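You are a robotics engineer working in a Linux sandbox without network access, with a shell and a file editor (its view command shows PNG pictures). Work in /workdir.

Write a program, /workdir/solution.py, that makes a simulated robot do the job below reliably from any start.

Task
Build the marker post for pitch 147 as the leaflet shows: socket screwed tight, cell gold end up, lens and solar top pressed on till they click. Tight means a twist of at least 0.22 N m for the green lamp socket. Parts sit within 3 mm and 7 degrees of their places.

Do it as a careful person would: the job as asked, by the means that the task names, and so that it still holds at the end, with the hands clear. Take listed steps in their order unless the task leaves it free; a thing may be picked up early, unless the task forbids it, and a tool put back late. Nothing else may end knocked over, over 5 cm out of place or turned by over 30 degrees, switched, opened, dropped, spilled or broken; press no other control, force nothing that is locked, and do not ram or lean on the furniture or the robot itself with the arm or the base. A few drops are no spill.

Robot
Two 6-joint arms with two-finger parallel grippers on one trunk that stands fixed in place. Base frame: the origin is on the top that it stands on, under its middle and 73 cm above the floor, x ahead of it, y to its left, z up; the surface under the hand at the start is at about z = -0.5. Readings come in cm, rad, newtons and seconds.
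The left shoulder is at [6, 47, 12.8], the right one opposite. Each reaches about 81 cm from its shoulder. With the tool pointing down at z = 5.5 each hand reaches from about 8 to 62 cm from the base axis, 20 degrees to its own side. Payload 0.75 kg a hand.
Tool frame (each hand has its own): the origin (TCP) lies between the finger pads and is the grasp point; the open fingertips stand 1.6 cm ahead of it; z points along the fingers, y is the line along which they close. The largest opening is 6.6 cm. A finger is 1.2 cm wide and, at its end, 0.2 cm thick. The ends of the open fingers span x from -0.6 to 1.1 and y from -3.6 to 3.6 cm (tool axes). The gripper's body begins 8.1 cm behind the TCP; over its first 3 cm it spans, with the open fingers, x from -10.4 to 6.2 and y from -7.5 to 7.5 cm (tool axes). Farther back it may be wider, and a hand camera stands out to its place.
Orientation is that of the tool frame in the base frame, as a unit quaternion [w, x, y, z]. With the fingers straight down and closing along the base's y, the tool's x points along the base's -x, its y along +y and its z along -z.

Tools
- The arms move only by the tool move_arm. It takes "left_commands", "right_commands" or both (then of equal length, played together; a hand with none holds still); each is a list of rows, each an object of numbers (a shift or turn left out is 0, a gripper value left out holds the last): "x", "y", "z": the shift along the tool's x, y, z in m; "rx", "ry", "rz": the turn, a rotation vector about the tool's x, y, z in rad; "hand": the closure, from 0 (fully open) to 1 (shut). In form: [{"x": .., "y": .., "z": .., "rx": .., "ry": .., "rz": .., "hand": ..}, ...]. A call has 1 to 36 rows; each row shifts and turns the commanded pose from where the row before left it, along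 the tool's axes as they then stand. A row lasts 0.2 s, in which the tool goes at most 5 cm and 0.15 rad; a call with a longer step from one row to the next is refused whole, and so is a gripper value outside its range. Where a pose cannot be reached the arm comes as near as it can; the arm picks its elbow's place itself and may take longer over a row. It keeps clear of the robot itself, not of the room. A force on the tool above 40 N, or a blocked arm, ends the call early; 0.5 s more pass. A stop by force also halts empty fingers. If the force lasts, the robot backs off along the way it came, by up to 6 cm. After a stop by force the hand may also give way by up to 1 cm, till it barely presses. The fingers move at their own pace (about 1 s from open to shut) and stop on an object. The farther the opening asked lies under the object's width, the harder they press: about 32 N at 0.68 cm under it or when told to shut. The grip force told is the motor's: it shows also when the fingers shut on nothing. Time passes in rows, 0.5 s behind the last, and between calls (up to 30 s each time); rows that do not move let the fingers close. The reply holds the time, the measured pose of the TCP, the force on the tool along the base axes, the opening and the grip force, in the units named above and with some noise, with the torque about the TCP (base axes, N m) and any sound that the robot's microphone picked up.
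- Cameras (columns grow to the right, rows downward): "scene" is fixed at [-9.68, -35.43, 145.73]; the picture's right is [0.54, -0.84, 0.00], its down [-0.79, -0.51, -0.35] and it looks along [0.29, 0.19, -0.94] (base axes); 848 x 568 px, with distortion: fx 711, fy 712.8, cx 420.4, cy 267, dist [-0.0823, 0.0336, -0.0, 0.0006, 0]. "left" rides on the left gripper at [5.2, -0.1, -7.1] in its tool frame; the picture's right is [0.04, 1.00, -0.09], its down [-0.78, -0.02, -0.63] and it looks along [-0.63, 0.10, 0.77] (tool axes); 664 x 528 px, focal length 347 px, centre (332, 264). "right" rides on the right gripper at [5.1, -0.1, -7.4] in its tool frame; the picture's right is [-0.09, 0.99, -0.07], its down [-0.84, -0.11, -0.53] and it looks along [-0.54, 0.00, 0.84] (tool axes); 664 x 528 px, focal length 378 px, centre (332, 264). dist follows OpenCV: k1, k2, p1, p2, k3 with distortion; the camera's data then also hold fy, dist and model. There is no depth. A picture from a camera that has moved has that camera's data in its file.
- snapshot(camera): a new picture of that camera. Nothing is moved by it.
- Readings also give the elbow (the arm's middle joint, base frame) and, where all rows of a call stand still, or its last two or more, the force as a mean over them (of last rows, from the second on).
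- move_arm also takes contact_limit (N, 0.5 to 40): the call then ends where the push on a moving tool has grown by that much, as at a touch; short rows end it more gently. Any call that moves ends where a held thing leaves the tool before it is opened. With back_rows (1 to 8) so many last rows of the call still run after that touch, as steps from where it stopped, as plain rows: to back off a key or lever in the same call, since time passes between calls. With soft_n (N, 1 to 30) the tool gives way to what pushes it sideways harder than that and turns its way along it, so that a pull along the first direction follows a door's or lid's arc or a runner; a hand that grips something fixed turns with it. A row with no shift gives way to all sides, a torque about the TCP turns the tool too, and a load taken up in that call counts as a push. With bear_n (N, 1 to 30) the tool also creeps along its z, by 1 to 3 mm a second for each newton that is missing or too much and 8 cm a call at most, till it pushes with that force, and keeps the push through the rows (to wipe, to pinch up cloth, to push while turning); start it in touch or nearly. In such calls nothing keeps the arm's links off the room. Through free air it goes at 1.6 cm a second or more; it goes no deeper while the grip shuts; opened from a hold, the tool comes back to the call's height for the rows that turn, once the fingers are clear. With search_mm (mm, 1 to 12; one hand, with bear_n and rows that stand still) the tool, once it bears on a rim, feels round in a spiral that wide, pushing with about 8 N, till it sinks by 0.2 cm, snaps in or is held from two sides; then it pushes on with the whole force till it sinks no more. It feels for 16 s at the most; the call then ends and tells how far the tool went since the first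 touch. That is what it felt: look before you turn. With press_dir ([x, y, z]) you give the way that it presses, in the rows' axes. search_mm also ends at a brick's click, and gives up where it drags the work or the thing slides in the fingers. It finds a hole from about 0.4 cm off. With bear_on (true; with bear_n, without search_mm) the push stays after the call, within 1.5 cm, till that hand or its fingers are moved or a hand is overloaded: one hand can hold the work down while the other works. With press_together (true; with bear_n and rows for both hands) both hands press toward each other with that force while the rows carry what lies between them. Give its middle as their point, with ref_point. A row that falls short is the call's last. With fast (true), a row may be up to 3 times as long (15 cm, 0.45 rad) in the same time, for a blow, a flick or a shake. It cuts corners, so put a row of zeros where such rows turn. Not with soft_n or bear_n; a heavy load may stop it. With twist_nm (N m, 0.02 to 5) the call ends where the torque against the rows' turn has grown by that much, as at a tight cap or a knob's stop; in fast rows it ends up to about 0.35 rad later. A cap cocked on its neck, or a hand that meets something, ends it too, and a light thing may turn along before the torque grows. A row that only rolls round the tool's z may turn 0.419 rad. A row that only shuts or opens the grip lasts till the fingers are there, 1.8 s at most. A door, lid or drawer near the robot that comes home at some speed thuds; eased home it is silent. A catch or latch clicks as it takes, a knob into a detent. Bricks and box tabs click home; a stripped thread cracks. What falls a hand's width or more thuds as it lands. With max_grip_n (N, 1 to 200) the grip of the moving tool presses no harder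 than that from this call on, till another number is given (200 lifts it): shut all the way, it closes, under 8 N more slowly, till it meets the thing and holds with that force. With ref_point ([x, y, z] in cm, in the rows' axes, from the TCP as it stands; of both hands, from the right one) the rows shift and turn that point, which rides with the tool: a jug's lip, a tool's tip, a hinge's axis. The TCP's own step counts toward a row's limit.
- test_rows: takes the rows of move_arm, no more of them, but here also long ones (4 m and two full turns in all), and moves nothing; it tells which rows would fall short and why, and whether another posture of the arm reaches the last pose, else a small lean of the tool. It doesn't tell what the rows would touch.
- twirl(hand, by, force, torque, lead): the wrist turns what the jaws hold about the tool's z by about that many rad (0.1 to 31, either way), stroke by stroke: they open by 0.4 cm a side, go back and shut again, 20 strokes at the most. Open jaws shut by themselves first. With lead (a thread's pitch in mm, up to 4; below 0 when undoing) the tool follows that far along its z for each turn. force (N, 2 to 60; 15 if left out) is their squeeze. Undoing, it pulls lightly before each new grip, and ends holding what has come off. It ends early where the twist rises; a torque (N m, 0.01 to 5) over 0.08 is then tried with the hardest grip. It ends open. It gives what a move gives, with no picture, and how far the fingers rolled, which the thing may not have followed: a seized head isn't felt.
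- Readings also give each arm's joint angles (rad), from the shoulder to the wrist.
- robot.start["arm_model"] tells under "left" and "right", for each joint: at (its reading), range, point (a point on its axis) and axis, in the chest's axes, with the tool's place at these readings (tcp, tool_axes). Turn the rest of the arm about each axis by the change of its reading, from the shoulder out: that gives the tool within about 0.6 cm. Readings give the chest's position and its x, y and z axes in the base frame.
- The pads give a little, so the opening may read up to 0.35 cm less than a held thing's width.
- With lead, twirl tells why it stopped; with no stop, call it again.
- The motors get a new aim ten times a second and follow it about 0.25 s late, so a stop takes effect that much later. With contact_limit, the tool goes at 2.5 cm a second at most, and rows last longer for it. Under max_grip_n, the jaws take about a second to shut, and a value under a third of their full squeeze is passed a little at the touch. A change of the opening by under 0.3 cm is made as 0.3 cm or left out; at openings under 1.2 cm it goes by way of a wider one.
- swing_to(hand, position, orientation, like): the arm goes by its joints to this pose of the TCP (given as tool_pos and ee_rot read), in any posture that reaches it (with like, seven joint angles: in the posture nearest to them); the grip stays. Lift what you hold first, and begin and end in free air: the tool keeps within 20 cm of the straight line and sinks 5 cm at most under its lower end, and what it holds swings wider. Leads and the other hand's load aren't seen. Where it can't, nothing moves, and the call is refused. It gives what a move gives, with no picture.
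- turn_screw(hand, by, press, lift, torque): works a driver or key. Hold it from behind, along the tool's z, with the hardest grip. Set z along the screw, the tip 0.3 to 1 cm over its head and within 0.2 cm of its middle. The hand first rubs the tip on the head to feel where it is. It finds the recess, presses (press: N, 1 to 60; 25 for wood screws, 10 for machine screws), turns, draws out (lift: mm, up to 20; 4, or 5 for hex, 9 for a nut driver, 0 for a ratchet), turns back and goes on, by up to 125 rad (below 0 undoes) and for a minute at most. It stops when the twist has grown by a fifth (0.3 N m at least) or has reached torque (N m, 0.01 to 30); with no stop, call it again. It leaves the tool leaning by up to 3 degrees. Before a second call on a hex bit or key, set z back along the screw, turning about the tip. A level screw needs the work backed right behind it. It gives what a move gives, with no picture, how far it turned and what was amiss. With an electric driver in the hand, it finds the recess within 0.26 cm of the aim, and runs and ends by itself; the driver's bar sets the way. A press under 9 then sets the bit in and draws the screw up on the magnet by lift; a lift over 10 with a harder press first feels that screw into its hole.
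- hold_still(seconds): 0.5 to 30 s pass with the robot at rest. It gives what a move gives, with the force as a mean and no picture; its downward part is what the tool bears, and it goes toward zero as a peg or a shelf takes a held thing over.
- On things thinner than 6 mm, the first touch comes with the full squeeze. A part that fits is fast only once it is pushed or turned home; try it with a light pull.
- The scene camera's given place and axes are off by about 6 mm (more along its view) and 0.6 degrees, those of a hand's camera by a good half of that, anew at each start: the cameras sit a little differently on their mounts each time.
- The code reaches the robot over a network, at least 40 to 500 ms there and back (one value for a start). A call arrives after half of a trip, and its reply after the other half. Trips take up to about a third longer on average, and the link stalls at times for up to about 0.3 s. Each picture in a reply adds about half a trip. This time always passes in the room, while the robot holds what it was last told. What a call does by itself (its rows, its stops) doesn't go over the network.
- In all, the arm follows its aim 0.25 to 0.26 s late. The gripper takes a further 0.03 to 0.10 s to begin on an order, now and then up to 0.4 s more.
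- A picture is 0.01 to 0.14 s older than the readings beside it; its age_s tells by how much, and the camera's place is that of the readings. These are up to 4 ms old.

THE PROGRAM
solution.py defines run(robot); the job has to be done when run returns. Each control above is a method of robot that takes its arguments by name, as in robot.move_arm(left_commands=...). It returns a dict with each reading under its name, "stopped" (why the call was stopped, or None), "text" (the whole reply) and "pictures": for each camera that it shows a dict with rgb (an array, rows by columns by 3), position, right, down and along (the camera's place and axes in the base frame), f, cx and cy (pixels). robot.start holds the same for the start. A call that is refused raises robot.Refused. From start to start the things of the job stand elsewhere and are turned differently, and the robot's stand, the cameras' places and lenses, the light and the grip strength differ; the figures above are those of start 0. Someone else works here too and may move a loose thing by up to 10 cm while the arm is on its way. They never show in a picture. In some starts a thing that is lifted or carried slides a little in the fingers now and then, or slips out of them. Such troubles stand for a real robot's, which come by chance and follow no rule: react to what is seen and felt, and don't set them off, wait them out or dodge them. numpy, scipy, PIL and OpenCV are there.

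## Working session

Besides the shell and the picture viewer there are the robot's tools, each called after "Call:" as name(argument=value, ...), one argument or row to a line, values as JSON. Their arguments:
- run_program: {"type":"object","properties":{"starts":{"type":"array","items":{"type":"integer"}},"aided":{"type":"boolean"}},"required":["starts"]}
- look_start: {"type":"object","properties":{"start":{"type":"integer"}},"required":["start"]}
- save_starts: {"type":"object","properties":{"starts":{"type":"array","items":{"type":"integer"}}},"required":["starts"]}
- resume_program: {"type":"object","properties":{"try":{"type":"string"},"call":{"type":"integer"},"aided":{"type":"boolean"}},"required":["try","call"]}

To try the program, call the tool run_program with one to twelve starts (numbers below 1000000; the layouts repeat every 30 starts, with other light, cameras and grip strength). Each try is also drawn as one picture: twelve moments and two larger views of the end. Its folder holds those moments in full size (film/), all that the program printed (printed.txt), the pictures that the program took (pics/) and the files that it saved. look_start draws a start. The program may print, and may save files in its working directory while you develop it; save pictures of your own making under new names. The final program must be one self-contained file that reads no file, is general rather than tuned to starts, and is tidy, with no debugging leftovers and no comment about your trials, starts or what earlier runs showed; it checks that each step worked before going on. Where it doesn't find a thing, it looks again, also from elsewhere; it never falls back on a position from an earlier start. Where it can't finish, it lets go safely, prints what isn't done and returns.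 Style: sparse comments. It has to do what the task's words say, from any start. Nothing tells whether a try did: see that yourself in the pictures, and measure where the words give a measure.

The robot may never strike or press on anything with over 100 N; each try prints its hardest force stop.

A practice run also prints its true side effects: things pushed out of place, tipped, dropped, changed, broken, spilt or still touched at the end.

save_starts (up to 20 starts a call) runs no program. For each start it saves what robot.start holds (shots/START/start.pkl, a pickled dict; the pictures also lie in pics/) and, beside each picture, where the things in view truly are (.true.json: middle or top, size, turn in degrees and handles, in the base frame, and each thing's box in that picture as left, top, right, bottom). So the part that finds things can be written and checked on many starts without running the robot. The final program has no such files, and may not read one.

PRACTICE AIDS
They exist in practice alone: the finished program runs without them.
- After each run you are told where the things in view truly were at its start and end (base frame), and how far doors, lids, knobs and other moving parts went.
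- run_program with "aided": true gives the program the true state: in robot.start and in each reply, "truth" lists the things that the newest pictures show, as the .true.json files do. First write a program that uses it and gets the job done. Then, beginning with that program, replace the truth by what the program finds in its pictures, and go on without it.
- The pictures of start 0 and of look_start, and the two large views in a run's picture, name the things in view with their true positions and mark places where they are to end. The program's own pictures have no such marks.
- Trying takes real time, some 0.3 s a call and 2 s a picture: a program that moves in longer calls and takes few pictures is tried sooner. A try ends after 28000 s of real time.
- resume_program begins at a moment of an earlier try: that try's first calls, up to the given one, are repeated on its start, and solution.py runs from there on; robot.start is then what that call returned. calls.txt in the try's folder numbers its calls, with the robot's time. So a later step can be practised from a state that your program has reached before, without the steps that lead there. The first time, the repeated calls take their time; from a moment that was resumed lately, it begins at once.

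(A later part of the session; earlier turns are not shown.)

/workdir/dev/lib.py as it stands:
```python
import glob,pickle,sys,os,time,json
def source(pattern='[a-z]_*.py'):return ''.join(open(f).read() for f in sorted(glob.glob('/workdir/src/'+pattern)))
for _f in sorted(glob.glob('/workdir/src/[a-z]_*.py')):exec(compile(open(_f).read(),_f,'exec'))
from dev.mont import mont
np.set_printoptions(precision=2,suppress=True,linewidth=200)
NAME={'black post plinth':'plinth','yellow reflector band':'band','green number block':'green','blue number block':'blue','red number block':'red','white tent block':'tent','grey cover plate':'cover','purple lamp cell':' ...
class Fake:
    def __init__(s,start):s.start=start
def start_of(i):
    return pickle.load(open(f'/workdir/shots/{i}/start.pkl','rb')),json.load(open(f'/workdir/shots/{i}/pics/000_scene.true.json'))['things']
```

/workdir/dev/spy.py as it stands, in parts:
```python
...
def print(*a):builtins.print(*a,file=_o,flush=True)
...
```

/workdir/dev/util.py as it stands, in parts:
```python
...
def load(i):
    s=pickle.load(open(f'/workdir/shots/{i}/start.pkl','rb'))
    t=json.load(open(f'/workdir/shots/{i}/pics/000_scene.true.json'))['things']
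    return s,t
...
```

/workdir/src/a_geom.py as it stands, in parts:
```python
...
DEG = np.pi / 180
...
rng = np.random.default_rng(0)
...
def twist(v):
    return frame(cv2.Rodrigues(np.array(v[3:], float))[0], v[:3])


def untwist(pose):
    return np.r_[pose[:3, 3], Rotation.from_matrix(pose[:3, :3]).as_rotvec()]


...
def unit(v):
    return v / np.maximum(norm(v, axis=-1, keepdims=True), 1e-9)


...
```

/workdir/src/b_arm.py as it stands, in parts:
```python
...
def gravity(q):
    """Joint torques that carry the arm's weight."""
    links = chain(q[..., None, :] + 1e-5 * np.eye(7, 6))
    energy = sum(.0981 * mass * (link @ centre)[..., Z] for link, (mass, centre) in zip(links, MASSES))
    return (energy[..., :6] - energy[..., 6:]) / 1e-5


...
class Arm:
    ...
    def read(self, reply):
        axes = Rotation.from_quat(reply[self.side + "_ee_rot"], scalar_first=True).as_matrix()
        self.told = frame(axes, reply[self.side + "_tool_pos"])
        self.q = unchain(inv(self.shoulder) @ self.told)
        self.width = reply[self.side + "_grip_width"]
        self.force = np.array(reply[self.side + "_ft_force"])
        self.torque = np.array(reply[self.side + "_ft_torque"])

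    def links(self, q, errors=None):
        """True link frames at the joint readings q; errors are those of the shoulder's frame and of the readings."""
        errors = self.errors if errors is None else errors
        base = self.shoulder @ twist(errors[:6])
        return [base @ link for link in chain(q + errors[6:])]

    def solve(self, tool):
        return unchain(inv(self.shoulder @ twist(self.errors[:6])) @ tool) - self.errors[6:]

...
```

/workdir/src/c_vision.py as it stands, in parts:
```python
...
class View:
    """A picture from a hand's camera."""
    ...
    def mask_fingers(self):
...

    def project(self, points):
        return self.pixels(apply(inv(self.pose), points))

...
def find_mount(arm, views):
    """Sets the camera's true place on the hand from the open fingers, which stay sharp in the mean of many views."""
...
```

View /tmp/m.png

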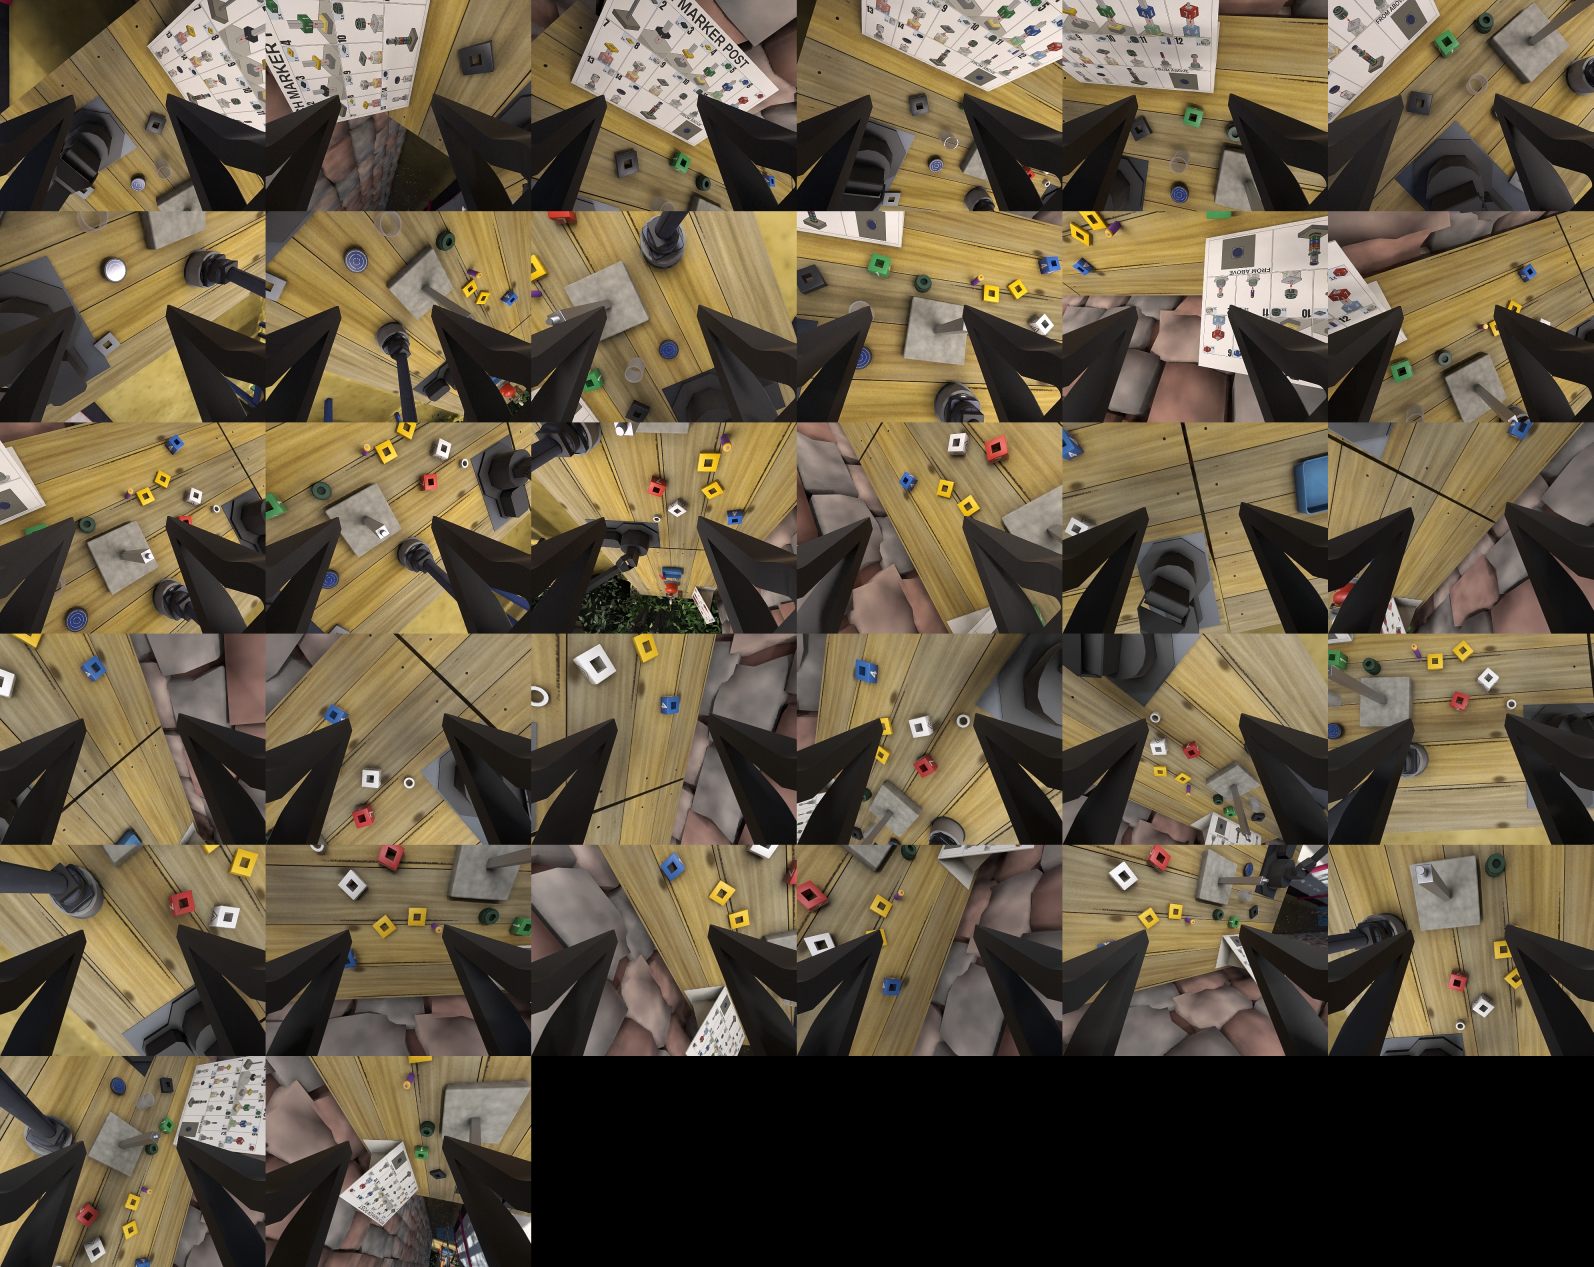

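Call:
run_program(
  starts=[0,1,4,7,8,11,16,17,22,23,27,29],
  aided=true,
)

```text
start 0: the program ran to its end; ended at 414 s after 129 calls; force stops 0; side effects: none; picture: runs/017_start0/film.png
truly, at the start (base frame, cm): black post plinth middle [27.5, 12.4, 0.3], turned 151.0 degrees; yellow reflector band middle [23.8, -52.8, 0.0], turned 134.0 degrees; green number block middle [53.1, -51.2, 1.0], turned 152.0 degrees; blue number block middle [48.4, -1.0, 1.0], turned 140.0 degrees; red number block middle [0.8, 19.7, 1.0], turned -23.0 degrees; yellow reflector band middle [17.4, -1.8, 0.0], turned 5.0 degrees; white tent block middle [43.6, 15.7, 1.0], turned -110.0 degrees; grey cover plate middle [44.8, -17.5, 0.0], turned -88.0 degrees; purple lamp cell middle [32.2, -28.3, 1.8], turned 54.0 degrees; white light ring middle [20.5, 22.8, 0.2], turned -72.0 degrees; green lamp socket middle [27.8, -41.5, 0.9], turned 157.0 degrees; clear lamp lens middle [18.0, -13.1, 1.8], turned -77.0 degrees; black solar top middle [44.0, -27.0, 0.3], turned -76.0 degrees; marker post foot middle [30.9, -8.5, 10.0], turned -80.0 degrees; leaflet middle [57.8, 26.3, 11.9], turned -80.0 degrees
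truly, at the end (base frame, cm): black post plinth middle [27.5, 12.4, 0.3], turned 151.0 degrees; yellow reflector band middle [23.8, -52.8, 0.0], turned 134.0 degrees; green number block middle [53.1, -51.2, 1.0], turned 152.0 degrees; blue number block middle [48.4, -1.0, 1.0], turned 140.0 degrees; red number block middle [0.8, 19.7, 1.0], turned -23.0 degrees; yellow reflector band middle [17.4, -1.8, 0.0], turned 5.0 degrees; white tent block middle [43.6, 15.7, 1.0], turned -110.0 degrees; grey cover plate middle [44.8, -17.5, 0.0], turned -88.0 degrees; purple lamp cell middle [32.2, -28.3, 1.8], turned 54.0 degrees; white light ring middle [20.5, 22.8, 0.2], turned -72.0 degrees; green lamp socket middle [27.8, -41.5, 0.9], turned 157.0 degrees; clear lamp lens middle [18.0, -13.1, 1.8], turned -77.0 degrees; black solar top middle [44.0, -27.0, 0.3], turned -76.0 degrees

start 1: the program ran to its end; ended at 387 s after 127 calls; force stops 0; side effects: none; picture: runs/017_start1/film.png
truly, at the start (base frame, cm): black post plinth middle [19.1, 27.8, 0.7], turned -64.0 degrees; yellow reflector band middle [27.7, 38.8, 0.4], turned -98.0 degrees; green number block middle [51.1, -25.3, 1.4], turned -132.0 degrees; blue number block middle [8.9, 20.4, 1.4], turned -140.0 degrees; red number block middle [37.7, 19.2, 1.4], turned -11.0 degrees; yellow reflector band middle [31.2, -38.0, 0.4], turned -96.0 degrees; white tent block middle [12.0, -20.7, 1.4], turned 22.0 degrees; grey cover plate middle [23.8, 13.2, 0.3], turned -60.0 degrees; purple lamp cell middle [26.7, -16.5, 2.3], turned 85.0 degrees; white light ring middle [31.4, -21.9, 0.6], turned -111.0 degrees; green lamp socket middle [48.4, 0.9, 1.3], turned 78.0 degrees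; clear lamp lens middle [36.6, 39.2, 2.4], turned 76.0 degrees; black solar top middle [26.9, 28.4, 0.7], turned -119.0 degrees; marker post foot middle [32.9, 0.5, 11.4], turned -67.0 degrees; leaflet middle [53.7, 34.0, 12.0], turned -77.0 degrees
truly, at the end (base frame, cm): black post plinth middle [19.1, 27.8, 0.7], turned -64.0 degrees; yellow reflector band middle [27.7, 38.8, 0.4], turned -98.0 degrees; green number block middle [51.1, -25.3, 1.4], turned -132.0 degrees; blue number block middle [8.9, 20.4, 1.4], turned -140.0 degrees; red number block middle [37.7, 19.2, 1.4], turned -11.0 degrees; yellow reflector band middle [31.2, -38.0, 0.4], turned -96.0 degrees; white tent block middle [12.0, -20.7, 1.4], turned 22.0 degrees; grey cover plate middle [23.8, 13.2, 0.3], turned -60.0 degrees; purple lamp cell middle [26.7, -16.5, 2.3], turned 85.0 degrees; white light ring middle [31.4, -21.9, 0.6], turned -111.0 degrees; green lamp socket middle [48.4, 0.9, 1.3], turned 78.0 degrees; clear lamp lens middle [36.6, 39.2, 2.4], turned 76.0 degrees; black solar top middle [26.9, 28.4, 0.7], turned -119.0 degrees; leaflet middle [53.7, 34.0, 12.0], turned -77.0 degrees

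start 4: the program ran to its end; ended at 386 s after 125 calls; force stops 0; side effects: none; picture: runs/017_start4/film.png
truly, at the start (base frame, cm): black post plinth middle [19.3, 24.2, 0.2], turned -49.0 degrees; yellow reflector band middle [12.2, -9.8, -0.1], turned 16.0 degrees; green number block middle [43.8, 6.8, 0.9], turned 65.0 degrees; blue number block middle [56.9, 4.0, 0.9], turned -9.0 degrees; red number block middle [37.1, -15.3, 0.9], turned 87.0 degrees; yellow reflector band middle [48.0, -7.6, -0.1], turned -66.0 degrees; white tent block middle [10.1, 5.9, 0.9], turned -75.0 degrees; grey cover plate middle [27.1, -35.9, -0.2], turned 159.0 degrees; purple lamp cell middle [25.4, 18.6, 1.9], turned 113.0 degrees; white light ring middle [36.3, 33.8, 0.1], turned 175.0 degrees; green lamp socket middle [25.2, -10.8, 0.8], turned 38.0 degrees; clear lamp lens middle [36.5, 22.5, 1.9], turned -15.0 degrees; black solar top middle [27.2, 29.2, 0.2], turned -111.0 degrees; leaflet middle [51.7, 43.6, 11.8], turned -78.0 degrees
truly, at the end (base frame, cm): black post plinth middle [19.3, 24.2, 0.2], turned -49.0 degrees; yellow reflector band middle [12.2, -9.8, -0.1], turned 16.0 degrees; green number block middle [43.8, 6.8, 0.9], turned 65.0 degrees; blue number block middle [56.9, 4.0, 0.9], turned -9.0 degrees; red number block middle [37.1, -15.3, 0.9], turned 87.0 degrees; yellow reflector band middle [48.0, -7.6, -0.1], turned -66.0 degrees; white tent block middle [10.1, 5.9, 0.9], turned -75.0 degrees; grey cover plate middle [27.1, -35.9, -0.2], turned 159.0 degrees; purple lamp cell middle [25.4, 18.6, 1.9], turned 113.0 degrees; white light ring middle [36.3, 33.8, 0.1], turned 175.0 degrees; green lamp socket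 middle [25.2, -10.8, 0.8], turned 38.0 degrees; clear lamp lens middle [36.5, 22.5, 1.9], turned -15.0 degrees; black solar top middle [27.2, 29.2, 0.2], turned -111.0 degrees; leaflet middle [51.7, 43.6, 11.8], turned -78.0 degrees

start 7: the program ran to its end; ended at 332 s after 118 calls; force stops 0; side effects: none; picture: runs/017_start7/film.png
truly, at the start (base frame, cm): black post plinth middle [38.4, 31.9, 0.4], turned 112.0 degrees; yellow reflector band middle [42.5, -32.8, 0.1], turned -106.0 degrees; green number block middle [35.7, -51.3, 1.1], turned -51.0 degrees; blue number block middle [29.5, 13.9, 1.1], turned 161.0 degrees; red number block middle [37.9, 2.3, 1.1], turned 43.0 degrees; yellow reflector band middle [8.9, 23.6, 0.1], turned -166.0 degrees; white tent block middle [26.9, 5.8, 1.1], turned -170.0 degrees; grey cover plate middle [38.8, 15.3, 0.0], turned 16.0 degrees; purple lamp cell middle [47.9, -17.4, 1.9], turned 92.0 degrees; white light ring middle [18.1, -12.8, 0.3], turned 174.0 degrees; green lamp socket middle [28.0, -44.3, 1.0], turned 161.0 degrees; clear lamp lens middle [28.3, -26.6, 2.0], turned 63.0 degrees; black solar top middle [20.5, -5.7, 0.4], turned -80.0 degrees; marker post foot middle [33.5, -10.4, 10.8], turned -96.0 degrees; leaflet middle [64.8, 17.2, 11.9], turned -92.0 degrees
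truly, at the end (base frame, cm): black post plinth middle [38.4, 31.9, 0.4], turned 112.0 degrees; yellow reflector band middle [42.5, -32.8, 0.1], turned -106.0 degrees; green number block middle [35.7, -51.3, 1.1], turned -51.0 degrees; blue number block middle [29.5, 13.9, 1.1], turned 161.0 degrees; red number block middle [37.9, 2.3, 1.1], turned 43.0 degrees; yellow reflector band middle [8.9, 23.6, 0.1], turned -166.0 degrees; white tent block middle [26.9, 5.8, 1.1], turned -170.0 degrees; grey cover plate middle [38.8, 15.3, 0.0], turned 16.0 degrees; purple lamp cell middle [47.9, -17.4, 1.9], turned 92.0 degrees; white light ring middle [18.1, -12.8, 0.3], turned 174.0 degrees; green lamp socket middle [28.0, -44.3, 1.0], turned 161.0 degrees; clear lamp lens middle [28.3, -26.6, 2.0], turned 63.0 degrees; black solar top middle [20.5, -5.7, 0.4], turned -80.0 degrees

start 8: the program ran to its end; ended at 413 s after 131 calls; force stops 0; side effects: none; picture: runs/017_start8/film.png
truly, at the start (base frame, cm): black post plinth middle [22.9, 20.1, 0.5], turned -108.0 degrees; yellow reflector band middle [31.8, 26.2, 0.2], turned 59.0 degrees; green number block middle [47.6, -6.0, 1.2], turned -98.0 degrees; blue number block middle [18.0, 9.9, 1.2], turned -150.0 degrees; red number block middle [19.7, -6.6, 1.2], turned 150.0 degrees; yellow reflector band middle [41.8, -37.2, 0.2], turned -178.0 degrees; white tent block middle [41.2, 20.3, 1.2], turned -39.0 degrees; grey cover plate middle [50.5, -15.8, 0.1], turned 179.0 degrees; purple lamp cell middle [28.6, -30.3, 2.1], turned -5.0 degrees; white light ring middle [31.9, -24.4, 0.4], turned 166.0 degrees; green lamp socket middle [29.6, -49.0, 1.1], turned -80.0 degrees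; clear lamp lens middle [51.5, 26.0, 2.2], turned 141.0 degrees; black solar top middle [5.2, 17.1, 0.5], turned -139.0 degrees; marker post foot middle [34.3, -5.4, 11.1], turned -94.0 degrees; leaflet middle [66.2, 11.1, 13.4], turned -98.0 degrees
truly, at the end (base frame, cm): yellow reflector band middle [31.8, 26.2, 0.2], turned 59.0 degrees; green number block middle [47.6, -6.0, 1.2], turned -98.0 degrees; blue number block middle [18.0, 9.9, 1.2], turned -150.0 degrees; red number block middle [19.7, -6.6, 1.2], turned 150.0 degrees; yellow reflector band middle [41.8, -37.2, 0.2], turned -178.0 degrees; white tent block middle [41.2, 20.3, 1.2], turned -39.0 degrees; grey cover plate middle [50.5, -15.8, 0.1], turned 179.0 degrees; purple lamp cell middle [28.6, -30.3, 2.1], turned -5.0 degrees; white light ring middle [31.9, -24.4, 0.4], turned 166.0 degrees; green lamp socket middle [29.6, -49.0, 1.1], turned -80.0 degrees; clear lamp lens middle [51.5, 26.0, 2.2], turned 141.0 degrees; black solar top middle [5.2, 17.1, 0.5], turned -139.0 degrees

start 11: the program ran to its end; ended at 401 s after 129 calls; force stops 0; side effects: none; picture: runs/017_start11/film.png
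truly, at the start (base frame, cm): black post plinth middle [42.1, -47.3, 0.2], turned 80.0 degrees; yellow reflector band middle [33.9, -33.1, -0.1], turned 36.0 degrees; green number block middle [43.7, 2.5, 0.9], turned 64.0 degrees; blue number block middle [29.1, -64.8, 0.9], turned 44.0 degrees; red number block middle [42.8, -27.3, 0.9], turned -20.0 degrees; yellow reflector band middle [15.1, 28.6, -0.1], turned -56.0 degrees; white tent block middle [27.7, 18.3, 0.9], turned -166.0 degrees; grey cover plate middle [34.4, 0.9, -0.2], turned 89.0 degrees; purple lamp cell middle [18.4, -18.0, 1.9], turned -109.0 degrees; white light ring middle [43.5, 22.4, 0.1], turned -121.0 degrees; green lamp socket middle [19.2, -12.4, 0.8], turned -3.0 degrees; clear lamp lens middle [11.8, 12.0, 1.9], turned -30.0 degrees; black solar top middle [29.2, -46.4, 0.2], turned -101.0 degrees; marker post foot middle [32.5, -15.7, 11.2], turned -113.0 degrees
truly, at the end (base frame, cm): black post plinth middle [42.1, -47.3, 0.2], turned 80.0 degrees; yellow reflector band middle [33.9, -33.1, -0.1], turned 36.0 degrees; green number block middle [43.7, 2.5, 0.9], turned 64.0 degrees; blue number block middle [29.1, -64.8, 0.9], turned 44.0 degrees; red number block middle [42.8, -27.3, 0.9], turned -20.0 degrees; yellow reflector band middle [15.1, 28.6, -0.1], turned -56.0 degrees; white tent block middle [27.7, 18.3, 0.9], turned -166.0 degrees; grey cover plate middle [34.4, 0.9, -0.2], turned 89.0 degrees; purple lamp cell middle [18.4, -18.0, 1.9], turned -109.0 degrees; white light ring middle [43.5, 22.4, 0.1], turned -121.0 degrees; green lamp socket middle [19.2, -12.4, 0.8], turned -3.0 degrees; clear lamp lens middle [11.8, 12.0, 1.9], turned -30.0 degrees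; black solar top middle [29.2, -46.4, 0.2], turned -101.0 degrees

start 16: the program ran to its end; ended at 353 s after 123 calls; force stops 0; side effects: none; picture: runs/017_start16/film.png
truly, at the start (base frame, cm): black post plinth middle [15.4, -17.3, 0.3], turned 69.0 degrees; yellow reflector band middle [29.3, -44.5, 0.0], turned 80.0 degrees; red number block middle [46.9, -40.3, 1.1], turned 95.0 degrees; blue number block middle [27.7, 14.5, 1.1], turned 167.0 degrees; green number block middle [12.5, -33.8, 1.1], turned 108.0 degrees; yellow reflector band middle [44.3, 2.7, 0.0], turned 98.0 degrees; white tent block middle [36.6, 13.7, 1.1], turned 56.0 degrees; grey cover plate middle [28.4, -35.4, -0.1], turned 178.0 degrees; purple lamp cell middle [20.2, -41.0, 1.9], turned -54.0 degrees; white light ring middle [47.1, -26.5, 0.2], turned -81.0 degrees; green lamp socket middle [13.4, 27.5, 1.0], turned -90.0 degrees; clear lamp lens middle [47.5, -49.4, 2.0], turned 94.0 degrees; black solar top middle [11.1, -6.0, 0.3], turned 46.0 degrees; marker post foot middle [33.3, -15.6, 11.0], turned -101.0 degrees; leaflet middle [65.9, 4.2, 13.0], turned -97.0 degrees
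truly, at the end (base frame, cm): black post plinth middle [15.4, -17.3, 0.3], turned 69.0 degrees; yellow reflector band middle [29.3, -44.5, 0.0], turned 80.0 degrees; red number block middle [46.9, -40.3, 1.1], turned 95.0 degrees; blue number block middle [27.7, 14.5, 1.1], turned 167.0 degrees; green number block middle [12.5, -33.8, 1.1], turned 108.0 degrees; yellow reflector band middle [44.3, 2.7, 0.0], turned 98.0 degrees; white tent block middle [36.6, 13.7, 1.1], turned 56.0 degrees; grey cover plate middle [28.4, -35.4, -0.1], turned 178.0 degrees; purple lamp cell middle [20.2, -41.0, 1.9], turned -54.0 degrees; white light ring middle [47.1, -26.5, 0.2], turned -81.0 degrees; green lamp socket middle [13.4, 27.5, 1.0], turned -90.0 degrees; clear lamp lens middle [47.5, -49.4, 2.0], turned 94.0 degrees; black solar top middle [11.1, -6.0, 0.3], turned 46.0 degrees

start 17: the program ran to its end; ended at 369 s after 123 calls; force stops 0; side effects: none; picture: runs/017_start17/film.png
truly, at the start (base frame, cm): black post plinth middle [31.7, 23.8, 0.8], turned 0.0 degrees; yellow reflector band middle [53.6, -8.4, 0.5], turned 117.0 degrees; red number block middle [15.0, -3.0, 1.5], turned 89.0 degrees; blue number block middle [37.9, -19.0, 1.5], turned -169.0 degrees; green number block middle [6.7, 14.1, 1.5], turned -3.0 degrees; yellow reflector band middle [16.5, 11.3, 0.5], turned 165.0 degrees; white tent block middle [46.3, 14.8, 1.5], turned -149.0 degrees; grey cover plate middle [22.5, 25.1, 0.4], turned -21.0 degrees; purple lamp cell middle [48.5, -11.3, 2.3], turned -139.0 degrees; white light ring middle [25.1, -20.9, 0.7], turned 84.0 degrees; green lamp socket middle [56.6, -31.4, 1.4], turned 143.0 degrees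; clear lamp lens middle [26.3, -27.6, 2.4], turned 12.0 degrees; black solar top middle [34.7, -25.9, 0.8], turned -86.0 degrees; marker post foot middle [31.8, -0.6, 10.7], turned -77.0 degrees; leaflet middle [46.4, 42.1, 13.5], turned -79.0 degrees
truly, at the end (base frame, cm): black post plinth middle [31.7, 23.8, 0.8], turned 0.0 degrees; yellow reflector band middle [53.6, -8.4, 0.5], turned 117.0 degrees; red number block middle [15.0, -3.0, 1.5], turned 89.0 degrees; blue number block middle [37.9, -19.0, 1.5], turned -169.0 degrees; green number block middle [6.7, 14.1, 1.5], turned -3.0 degrees; yellow reflector band middle [16.5, 11.3, 0.5], turned 165.0 degrees; white tent block middle [46.3, 14.8, 1.5], turned -149.0 degrees; grey cover plate middle [22.5, 25.1, 0.4], turned -21.0 degrees; purple lamp cell middle [48.5, -11.3, 2.3], turned -139.0 degrees; white light ring middle [25.1, -20.9, 0.7], turned 84.0 degrees; green lamp socket middle [56.6, -31.4, 1.4], turned 143.0 degrees; clear lamp lens middle [26.3, -27.6, 2.4], turned 12.0 degrees; black solar top middle [34.7, -25.9, 0.8], turned -86.0 degrees; leaflet middle [46.4, 42.1, 13.5], turned -79.0 degrees

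start 22: the program ran to its end; ended at 373 s after 126 calls; force stops 0; side effects: none; picture: runs/017_start22/film.png
truly, at the start (base frame, cm): black post plinth middle [12.9, 9.1, 0.1], turned 96.0 degrees; yellow reflector band middle [3.6, 22.4, -0.2], turned -104.0 degrees; green number block middle [47.8, -23.7, 0.8], turned -93.0 degrees; blue number block middle [12.9, -10.6, 0.8], turned 175.0 degrees; red number block middle [29.2, -7.1, 0.8], turned -83.0 degrees; yellow reflector band middle [21.4, 50.4, -0.2], turned 124.0 degrees; white tent block middle [45.9, 5.7, 0.8], turned 179.0 degrees; grey cover plate middle [16.8, -1.0, -0.3], turned -60.0 degrees; purple lamp cell middle [31.2, -14.6, 1.7], turned -140.0 degrees; white light ring middle [11.5, -20.1, 0.0], turned -153.0 degrees; green lamp socket middle [31.7, 31.2, 0.7], turned -107.0 degrees; clear lamp lens middle [33.7, 38.6, 1.8], turned 0.0 degrees; black solar top middle [34.2, -21.4, 0.1], turned 113.0 degrees; marker post foot middle [32.1, 11.3, 10.7], turned -93.0 degrees; leaflet middle [57.8, 37.0, 12.0], turned -91.0 degrees
truly, at the end (base frame, cm): black post plinth middle [12.9, 9.1, 0.1], turned 96.0 degrees; yellow reflector band middle [3.6, 22.4, -0.2], turned -104.0 degrees; green number block middle [47.8, -23.7, 0.8], turned -93.0 degrees; blue number block middle [12.9, -10.6, 0.8], turned 175.0 degrees; red number block middle [29.2, -7.1, 0.8], turned -83.0 degrees; yellow reflector band middle [21.4, 50.4, -0.2], turned 124.0 degrees; white tent block middle [45.9, 5.7, 0.8], turned 179.0 degrees; grey cover plate middle [16.8, -1.0, -0.3], turned -60.0 degrees; purple lamp cell middle [31.2, -14.6, 1.7], turned -140.0 degrees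; white light ring middle [11.5, -20.1, 0.0], turned -153.0 degrees; green lamp socket middle [31.7, 31.2, 0.7], turned -107.0 degrees; clear lamp lens middle [33.7, 38.6, 1.8], turned 0.0 degrees; black solar top middle [34.2, -21.4, 0.1], turned 113.0 degrees

start 23: the program ran to its end; ended at 355 s after 123 calls; force stops 0; side effects: none; picture: runs/017_start23/film.png
truly, at the start (base frame, cm): black post plinth middle [18.5, -12.1, 0.5], turned 28.0 degrees; yellow reflector band middle [11.5, 10.2, 0.2], turned -91.0 degrees; green number block middle [38.4, 17.3, 1.2], turned -123.0 degrees; blue number block middle [44.9, 1.0, 1.2], turned -23.0 degrees; red number block middle [22.7, -28.8, 1.2], turned 86.0 degrees; yellow reflector band middle [19.5, 23.6, 0.2], turned 117.0 degrees; white tent block middle [13.5, 1.9, 1.2], turned -90.0 degrees; grey cover plate middle [57.6, -23.1, 0.2], turned 92.0 degrees; purple lamp cell middle [47.8, -40.2, 2.0], turned 79.0 degrees; white light ring middle [21.1, -38.5, 0.4], turned 112.0 degrees; green lamp socket middle [5.8, 30.0, 1.1], turned 33.0 degrees; clear lamp lens middle [40.7, 7.1, 2.1], turned -104.0 degrees; black solar top middle [53.5, -42.6, 0.5], turned -63.0 degrees
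truly, at the end (base frame, cm): black post plinth middle [18.5, -12.1, 0.5], turned 28.0 degrees; yellow reflector band middle [11.5, 10.2, 0.2], turned -91.0 degrees; green number block middle [38.4, 17.3, 1.2], turned -123.0 degrees; blue number block middle [44.9, 1.0, 1.2], turned -23.0 degrees; red number block middle [22.7, -28.8, 1.2], turned 86.0 degrees; yellow reflector band middle [19.5, 23.6, 0.2], turned 117.0 degrees; white tent block middle [13.5, 1.9, 1.2], turned -90.0 degrees; grey cover plate middle [57.6, -23.1, 0.2], turned 92.0 degrees; purple lamp cell middle [47.8, -40.2, 2.0], turned 79.0 degrees; white light ring middle [21.1, -38.5, 0.4], turned 112.0 degrees; green lamp socket middle [5.8, 30.0, 1.1], turned 33.0 degrees; clear lamp lens middle [40.7, 7.1, 2.1], turned -104.0 degrees; black solar top middle [53.5, -42.6, 0.5], turned -63.0 degrees

start 27: the program ran to its end; ended at 421 s after 124 calls; force stops 0; side effects: none; picture: runs/017_start27/film.png
truly, at the start (base frame, cm): black post plinth middle [27.4, 25.7, 0.8], turned 108.0 degrees; yellow reflector band middle [7.0, 15.7, 0.5], turned 176.0 degrees; green number block middle [41.6, -16.3, 1.5], turned -177.0 degrees; red number block middle [23.2, 13.2, 1.5], turned -68.0 degrees; white tent block middle [19.2, -32.4, 1.5], turned 108.0 degrees; grey cover plate middle [46.9, -34.8, 0.4], turned -36.0 degrees; purple lamp cell middle [4.9, -10.6, 2.3], turned -178.0 degrees; white light ring middle [18.3, -24.9, 0.7], turned -86.0 degrees; green lamp socket middle [29.4, -19.2, 1.4], turned -152.0 degrees; clear lamp lens middle [50.6, -23.8, 2.3], turned 125.0 degrees; black solar top middle [35.4, 26.8, 0.8], turned 141.0 degrees;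 marker post foot middle [23.3, -8.6, 10.6], turned -79.0 degrees; leaflet middle [49.8, 25.7, 13.3], turned -81.0 degrees
truly, at the end (base frame, cm): black post plinth middle [27.4, 25.7, 0.8], turned 108.0 degrees; yellow reflector band middle [7.0, 15.7, 0.5], turned 176.0 degrees; green number block middle [41.6, -16.3, 1.5], turned -177.0 degrees; blue number block middle [13.0, 24.4, 1.5], turned -51.0 degrees; red number block middle [23.2, 13.2, 1.5], turned -68.0 degrees; white tent block middle [19.2, -32.4, 1.5], turned 108.0 degrees; grey cover plate middle [46.9, -34.8, 0.4], turned -36.0 degrees; purple lamp cell middle [4.9, -10.6, 2.3], turned -178.0 degrees; white light ring middle [18.3, -24.9, 0.7], turned -86.0 degrees; green lamp socket middle [29.4, -19.2, 1.4], turned -152.0 degrees; clear lamp lens middle [50.6, -23.8, 2.3], turned 125.0 degrees; black solar top middle [35.4, 26.8, 0.8], turned 141.0 degrees; leaflet middle [49.8, 25.7, 13.3], turned -81.0 degrees

start 29: the program ran to its end; ended at 388 s after 124 calls; force stops 0; side effects: none; picture: runs/017_start29/film.png
truly, at the start (base frame, cm): black post plinth middle [52.3, 34.2, 0.5], turned -159.0 degrees; yellow reflector band middle [28.8, 33.5, 0.2], turned 33.0 degrees; green number block middle [51.9, 42.9, 1.2], turned -94.0 degrees; blue number block middle [50.3, 17.5, 1.2], turned 50.0 degrees; red number block middle [20.0, -14.7, 1.2], turned 31.0 degrees; yellow reflector band middle [39.0, -38.7, 0.2], turned 60.0 degrees; white tent block middle [29.3, 52.4, 1.2], turned -132.0 degrees; grey cover plate middle [50.1, -16.4, 0.1], turned 43.0 degrees; purple lamp cell middle [33.2, -32.2, 2.1], turned -23.0 degrees; white light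 ring middle [26.8, -10.2, 0.4], turned -26.0 degrees; green lamp socket middle [14.6, 6.2, 1.1], turned -43.0 degrees; clear lamp lens middle [5.0, -17.1, 2.2], turned -115.0 degrees; black solar top middle [16.2, 36.5, 0.5], turned -68.0 degrees
truly, at the end (base frame, cm): black post plinth middle [52.3, 34.2, 0.5], turned -159.0 degrees; yellow reflector band middle [28.8, 33.5, 0.2], turned 33.0 degrees; green number block middle [51.9, 42.9, 1.2], turned -94.0 degrees; blue number block middle [50.3, 17.5, 1.2], turned 50.0 degrees; red number block middle [20.0, -14.7, 1.2], turned 31.0 degrees; yellow reflector band middle [39.0, -38.7, 0.2], turned 60.0 degrees; white tent block middle [29.3, 52.4, 1.2], turned -132.0 degrees; grey cover plate middle [50.1, -16.4, 0.1], turned 43.0 degrees; purple lamp cell middle [33.2, -32.2, 2.1], turned -23.0 degrees; white light ring middle [26.8, -10.2, 0.4], turned -26.0 degrees; green lamp socket middle [14.6, 6.2, 1.1], turned -43.0 degrees; clear lamp lens middle [5.0, -17.1, 2.2], turned -115.0 degrees; black solar top middle [16.2, 36.5, 0.5], turned -68.0 degrees
```

```bash
cd /workdir && cat > src/e_calib.py <<'EOF'
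# ---------------------------------------------------------------- calibration

ERROR_DOUBT = np.array([.7, .7, 1.2, .012, .012, .012, .01, .02, .02, .04, .04, .04])
Matches = namedtuple("Matches", "views rays")


def match_views(views):
    """Features that two views share: the two views' numbers and the two rays in their cameras' frames."""
    sift, features = cv2.SIFT_create(1500, contrastThreshold=.008), []
    for view in views:
        grey = (16 * np.sqrt(view.rgb.mean(2))).astype(np.uint8)
        points, marks = sift.detectAndCompute(grey, cv2.erode(view.free, np.ones((9, 9))))
        if len(points) > 1:
            features.append((views.index(view), view.rays(cv2.KeyPoint_convert(points)), unit(np.sqrt(marks))))
    pairs, rays = [], []
    for (i, rays_i, marks_i), (j, rays_j, marks_j) in itertools.combinations(features, 2):
        likeness = marks_i @ marks_j.T
        a, b = np.arange(len(likeness)), likeness.argmax(1)
        best, mutual = likeness[a, b], likeness.max(0)[b]
        likeness[a, b] = 0
        keep = (best >= mutual) & (1 - best < .6 * (1 - likeness.max(1)))
        pairs.append(np.tile([i, j], (keep.sum(), 1)))
        rays.append(np.stack([rays_i[keep], rays_j[b[keep]]], 1))
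    return Matches(np.concatenate(pairs), np.concatenate(rays))


def sight_lines(views, matches):
    poses = np.array([view.pose for view in views])[matches.views]
    return poses[..., :3, 3], np.einsum("...ij,...j", poses[..., :3, :3], matches.rays)


def table_misfit(views, matches):
    """By how many pixels the two sight lines of each match miss each other on the table."""
    eyes, rays = sight_lines(views, matches)
    reach = eyes[..., Z] / np.maximum(-rays[..., Z], .15)
    spots = eyes + rays * reach[..., None]
    return (spots[:, 0] - spots[:, 1])[:, :2] * 500 / norm(reach ** 2 / eyes[..., Z], axis=1, keepdims=True)


def calibrate(arms, views, matches):
    """Sets the arms' errors so that all views agree on the table's pattern, with the table at z = 0."""
    def misfit(errors):
        for arm, own in zip(arms, errors.reshape(len(arms), -1)):
            arm.errors = own
        return table_misfit(views, matches)

    errors = np.concatenate([arm.errors for arm in arms])
    stiffness = np.diag(np.tile(ERROR_DOUBT, len(arms)) ** -2)
    for width in np.geomspace(30, 1, 24).tolist() + [1] * 4:
        near = norm(misfit(errors), axis=1) < 4 * width + 6
        matches = Matches(matches.views[near], matches.rays[near])
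        miss = misfit(errors)
        gradient = np.stack([(misfit(errors + d) - miss).ravel() / 1e-4 for d in 1e-4 * np.eye(len(errors))], 1)
        trust = np.repeat((1 + (miss * miss).sum(1) / width ** 2) ** -2 / (2 * width) ** 2, 2)
        errors = errors - np.linalg.solve(gradient.T @ (gradient * trust[:, None]) + stiffness,
                                          gradient.T @ (trust * miss.ravel()) + stiffness @ errors)
    return (norm(misfit(errors), axis=1) < 1.5).sum()


EOF
python3 - <<'EOF'
p='/workdir/src/c_vision.py';s=open(p).read()
s=s.replace('''    def project(self, points):
''','''    def rays(self, uv):
        return unit(np.c_[(uv - self.centre) / self.f, np.ones(len(uv))])

    def project(self, points):
''')
open(p,'w').write(s)
EOF
cat >> dev/lib.py <<'EOF'
SURVEYS=['016_start18']+['017_start%d'%i for i in (0,1,4,7,8,11,16,17,22,23,27,29)]
def load_survey(run):
    s,sc,D=pickle.load(open(f'/workdir/runs/{run}/survey.pkl','rb'));arms={h:Arm(Fake(s),h) for h in('left','right')};views=[];T={}
    for h,q,rgb,f,c,tr in D:
        a=arms[h];a.q=q;a.errors[2]=.5;views.append(View(a,dict(rgb=rgb,f=f,cx=c[0]+.5,cy=c[1]+.5)))
        for x in tr:T[x['name'],round(x['centre'][0]),round(x['centre'][1])]=x
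    return list(arms.values()),views,list(T.values())
def calibrated(run):
    arms,views,T=load_survey(run);E,m=pickle.load(open(f'/workdir/runs/{run}/cal.pkl','rb'))
    for a,(e,M) in zip(arms,E):a.errors,a.mount=e,M
    for v in views:v.mask_fingers()
    return arms,views,T,Matches(*m)
EOF
cat > dev/t_cal.py <<'EOF'
from dev.lib import *
for run in SURVEYS:
    arms,views,T=load_survey(run);t0=time.time()
    for a in arms:find_mount(a,[v for v in views if v.arm is a])
    m=match_views(views);t1=time.time();n=calibrate(arms,views,m);e=norm(table_misfit(views,m),axis=1);ok=e<1.5
    side=np.array([v.arm.outward for v in views])[m.views].sum(1)
    print(run,len(e),n,'LL/LR/RR',[(ok&(side==k)).sum() for k in(2,0,-2)],'med',np.median(e[e<3]).round(2),'minview',np.bincount(m.views[ok].ravel(),minlength=32).min(),round(t1-t0,1),round(time.time()-t1,1))
    for a in arms:print('   ',a.errors[:3],a.errors[3:]/DEG,untwist(inv(a.told_mount)@a.mount)*[10,10,10,57,57,57])
    pickle.dump(([(a.errors,a.mount) for a in arms],tuple(m)),open(f'runs/{run}/cal.pkl','wb'))
EOF
python3 dev/t_cal.py
```

```text
016_start18 32803 11605 LL/LR/RR [np.int64(3485), np.int64(3889), np.int64(4231)] med 0.73 minview 61 3.5 2.1
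    [-0.24 -0.02  0.01] [ 0.03  0.01 -0.07 -0.05 -0.06 -0.18 -1.23 -1.63 -0.42] [ 0.65 -1.48 -6.97 -0.05  0.27  0.31]
    [0.24 0.02 0.09] [ 0.01 -0.12 -0.3  -0.21  0.09  0.08 -0.36  2.1  -1.54] [ 0.28  0.95  2.15 -0.14 -0.07 -0.25]
017_start0 29081 6044 LL/LR/RR [np.int64(1511), np.int64(1156), np.int64(3377)] med 1.13 minview 16 2.9 2.0
    [-0.35 -0.28 -0.24] [-0.39  0.09 -0.26 -0.18 -0.43  0.54  1.89  0.48  0.08] [ 0.78  0.5  -3.81  0.17  0.13 -0.04]
    [0.35 0.28 0.19] [ 0.02  0.36 -0.3  -0.21 -0.16 -0.54  2.    3.48 -2.5 ] [ 1.76  1.13 -8.18 -0.09 -0.07  0.08]
017_start1 24977 7179 LL/LR/RR [np.int64(1619), np.int64(1401), np.int64(4159)] med 0.79 minview 44 3.6 1.8
    [0.02 0.17 0.18] [-0.36  0.26  0.16  0.11 -0.39  0.31 -2.49 -0.34  3.01] [1.9  1.82 0.19 0.   0.13 0.01]
    [-0.02 -0.17  0.44] [-0.14  0.01 -0.12 -0.08  0.03  0.23 -1.18  2.41  0.13] [ 0.84 -4.8   2.63 -0.21 -0.15 -0.  ]
017_start4 24444 5630 LL/LR/RR [np.int64(1219), np.int64(2111), np.int64(2300)] med 0.8 minview 26 2.7 1.8
    [-0.08 -0.26  0.53] [ 0.04 -0.21 -0.22 -0.15 -0.1   0.53  1.47 -1.39  0.74] [-1.46 -0.29 -1.83  0.06  0.16  0.09]
    [0.08 0.26 0.55] [-0.02 -0.12  0.09  0.06  0.1  -0.1  -0.51 -0.02  0.11] [-3.03 -0.17  1.23 -0.01 -0.28  0.21]
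017_start7 25624 7694 LL/LR/RR [np.int64(2833), np.int64(1588), np.int64(3273)] med 0.85 minview 58 3.2 2.0
    [0.19 0.05 0.32] [-0.22  0.36  0.44  0.31 -0.38 -0.18 -4.12 -0.41  1.68] [-0.98 -0.16  0.13 -0.28  0.05  0.05]
    [-0.19 -0.05  0.45] [-0.15 -0.27 -0.13 -0.09  0.33  0.15 -1.49  1.79 -1.61] [ 1.79  0.38 -1.04 -0.08 -0.15  0.21]
017_start8 23322 5450 LL/LR/RR [np.int64(3631), np.int64(537), np.int64(1282)] med 1.0 minview 32 2.9 1.8
    [ 0.24 -0.14  0.21] [ 0.02 -0.52  0.32  0.22 -0.04  0.43 -2.49 -1.26  1.29] [ 0.67  1.1  -4.22 -0.04  0.06 -0.3 ]
    [-0.24  0.14  0.17] [-0.16  0.13  0.06  0.04  0.04 -0.02 -1.47 -0.52 -1.51] [-1.45 -0.72  1.83  0.22 -0.1   0.23]
017_start11 30941 9383 LL/LR/RR [np.int64(2211), np.int64(3434), np.int64(3738)] med 0.89 minview 31 2.9 2.1
    [0.51 0.18 0.83] [-0.12 -0.03  1.01  0.7   0.1   0.3  -3.02  2.22 -0.25] [-1.33 -1.19 -4.17 -0.07  0.04 -0.09]
    [-0.51 -0.18  0.48] [ 0.78 -0.58 -0.2  -0.14  0.85  0.23  3.06 -3.73  1.56] [ 0.61  2.85 -6.45  0.02 -0.28 -0.01]
017_start16 25803 7130 LL/LR/RR [np.int64(3648), np.int64(1814), np.int64(1668)] med 0.66 minview 102 2.8 1.9
    [-0.03 -0.04  0.58] [ 0.08  0.73  0.05  0.04 -0.43 -0.39  0.2   0.41 -3.85] [-0.82  1.22  0.83 -0.05  0.32  0.01]
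    [0.03 0.04 0.44] [ 0.06 -0.2  -0.11 -0.08  0.05  0.2   0.92 -0.66 -1.41] [ 1.26  2.45  0.91  0.07 -0.06 -0.01]
017_start17 21988 5694 LL/LR/RR [np.int64(956), np.int64(1193), np.int64(3545)] med 1.16 minview 27 2.6 1.7
    [0.06 0.11 0.12] [-0.29  0.14  0.36  0.25  0.05  0.28 -3.6   0.52 -2.26] [-3.39  0.72 -8.28  0.09  0.16 -0.11]
    [-0.06 -0.11 -0.39] [ 0.15  0.43 -0.27 -0.19 -0.61  0.1  -0.09  2.71  1.99] [ 1.79 -1.16  2.6  -0.08 -0.05 -0.44]
017_start22 26824 7944 LL/LR/RR [np.int64(1177), np.int64(2356), np.int64(4411)] med 0.71 minview 17 2.9 2.0
    [-0.21 -0.05  0.32] [-0.29  0.35 -0.   -0.   -0.44  0.05  0.73 -0.14  2.66] [-0.77  1.32 -1.58 -0.    0.08 -0.1 ]
    [0.21 0.05 0.64] [ 0.05  0.18 -0.33 -0.23  0.23 -0.87  1.99  1.61 -0.61] [ 2.06  0.42 -3.43 -0.02 -0.12  0.27]
017_start23 29804 7366 LL/LR/RR [np.int64(2683), np.int64(1906), np.int64(2777)] med 0.72 minview 90 2.7 2.0
    [-0.04 -0.2   0.31] [ 0.27  0.33 -0.36 -0.25 -0.22 -0.17  1.38 -1.17 -2.23] [-0.33  1.69  2.2  -0.08  0.15  0.07]
    [0.04 0.2  0.1 ] [-0.29  0.11  0.3   0.2  -0.09 -0.41 -2.92  0.79  2.51] [-0.69  0.98 -1.27 -0.12 -0.11  0.11]
017_start27 22171 5131 LL/LR/RR [np.int64(559), np.int64(1061), np.int64(3511)] med 0.63 minview 17 3.0 1.5
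    [-0.13  0.19  0.01] [-0.26  0.22  0.42  0.29 -0.35  0.07 -2.41 -2.21 -3.16] [-1.82  2.06 -2.97 -0.17  0.35 -0.05]
    [ 0.13 -0.19 -0.04] [ 0.01 -0.15 -0.63 -0.44 -0.1  -0.01  2.86 -0.75 -0.81] [ 0.49  1.36  1.68 -0.07 -0.15  0.27]
017_start29 24186 6725 LL/LR/RR [np.int64(4326), np.int64(1164), np.int64(1235)] med 0.8 minview 74 3.1 1.8
    [0.12 0.03 0.17] [-0.25  0.36  0.18  0.12 -0.44  0.14 -1.82 -0.92  1.49] [-2.85  0.12 -7.7  -0.03  0.25 -0.27]
    [-0.12 -0.03  0.73] [-0.16  0.06  0.02  0.01  0.62 -0.   -1.59 -0.29 -0.03] [-0.81 -0.61  3.94 -0.15  0.01 -0.06]
```

```bash
cd /workdir && cat > /tmp/t2.py <<'EOF'
from dev.lib import *
def solve(views,m,fun,doubt):
    def mis(x):
        P,k=fun(x);P=P[m.views];r=m.rays*np.c_[k,k,np.ones(len(k))][m.views];eyes=P[...,:3,3];rays=np.einsum('...ij,...j',P[...,:3,:3],unit(r))
        reach=eyes[...,Z]/np.maximum(-rays[...,Z],.15);s=eyes+rays*reach[...,None]
        return (s[:,0]-s[:,1])[:,:2]*500/norm(reach**2/eyes[...,Z],axis=1,keepdims=True)
    x=np.zeros(len(doubt));S=np.diag(np.array(doubt)**-2.)
    for w in (2,1.5,1,1,1,1):
        e=mis(x);J=np.stack([(mis(x+d)-e).ravel()/1e-4 for d in 1e-4*np.eye(len(x))],1);t=np.repeat((1+(e*e).sum(1)/w**2)**-2/(2*w)**2,2)
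        x=x-np.linalg.solve(J.T@(J*t[:,None])+S,J.T@(t*e.ravel())+S@x)
    return x,np.median(norm(mis(x),axis=1)).round(2)
for run in ['017_start0','017_start17','017_start8','017_start16']:
    arms,views,T,m=calibrated(run);ok=norm(table_misfit(views,m),axis=1)<3;ok&=rng.random(len(ok))<.5;m=Matches(m.views[ok],m.rays[ok])
    si=np.array([arms.index(v.arm) for v in views]);G=[gravity(v.q) for v in views];P0=np.array([v.pose for v in views])
    def mk(x):
        x=x.reshape(2,-1)[si]
        return np.array([v.arm.links(v.q+p[19:25]*g,v.arm.errors+p[:12])[2]@v.arm.mount@twist(p[12:18]) for v,p,g in zip(views,x,G)]),1+x[:,18]
    z=1e-7
    for nm,d in (('base',[z]*13),('mount',[.5]*3+[.01]*3+[z]*7),('f',[z]*6+[.02]+[z]*6),('grav',[z]*7+[.003,.003,.003,.02,.02,.02]),('all',[.5]*3+[.01]*3+[.02]+[.003,.003,.003,.02,.02,.02])):
        x,e=solve(views,m,mk,np.tile(np.r_[ERROR_DOUBT,d],2));x=x.reshape(2,-1);print(run,nm,e,*([x[k,12:]*([10]*3+[57]*3+[100]+[1000]*6) for k in(0,1)] if nm=='all' else []))
    print('free',solve(views,m,lambda x:(P0@np.array([twist(p) for p in x.reshape(-1,6)]),np.ones(len(views))),np.tile([.3]*3+[.01]*3,len(views)))[1])
EOF
python3 /tmp/t2.py
```

```text
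017_start0 base 1.12
017_start0 mount 0.62
017_start0 f 1.11
017_start0 grav 0.93
017_start0 all 0.6 [ 0.13  0.61  0.49  0.22 -0.09 -0.05  0.33  0.    0.04 -0.09  2.98  2.25 -7.84] [-0.65 -0.23  0.42  0.08  0.16  0.13  0.14  0.    0.23 -1.83  3.23  4.82  1.89]
free 0.33
017_start17 base 1.18
017_start17 mount 0.69
017_start17 f 1.18
017_start17 grav 0.99
017_start17 all 0.65 [-0.15 -0.48 -0.64  0.1  -0.04 -0.03 -0.08  0.   -0.34 -0.46  2.14  4.98 -0.54] [-1.1  -0.41 -1.67  0.03  0.2   0.15 -0.36  0.   -0.22 -0.8   2.45  4.86 -3.06]
free 0.35
017_start8 base 0.99
017_start8 mount 0.46
017_start8 f 0.98
017_start8 grav 0.94
017_start8 all 0.44 [ 0.04  0.15 -1.11  0.02 -0.14 -0.1   0.16  0.    0.27 -0.62  5.38  6.02  3.63] [-0.3   0.12  0.17  0.19  0.07  0.07  0.15  0.    0.17  0.7   2.9  -1.02  5.95]
free 0.27
017_start16 base 0.66
017_start16 mount 0.51
017_start16 f 0.63
017_start16 grav 0.62
017_start16 all 0.49 [-0.41 -0.8   0.55 -0.02  0.    0.    0.    0.    0.34 -1.25 -2.09  0.01 14.38] [-0.45 -0.75 -1.15  0.02  0.11  0.11 -0.15  0.    0.32  0.9   1.51  2.15 -3.19]
free 0.3
```

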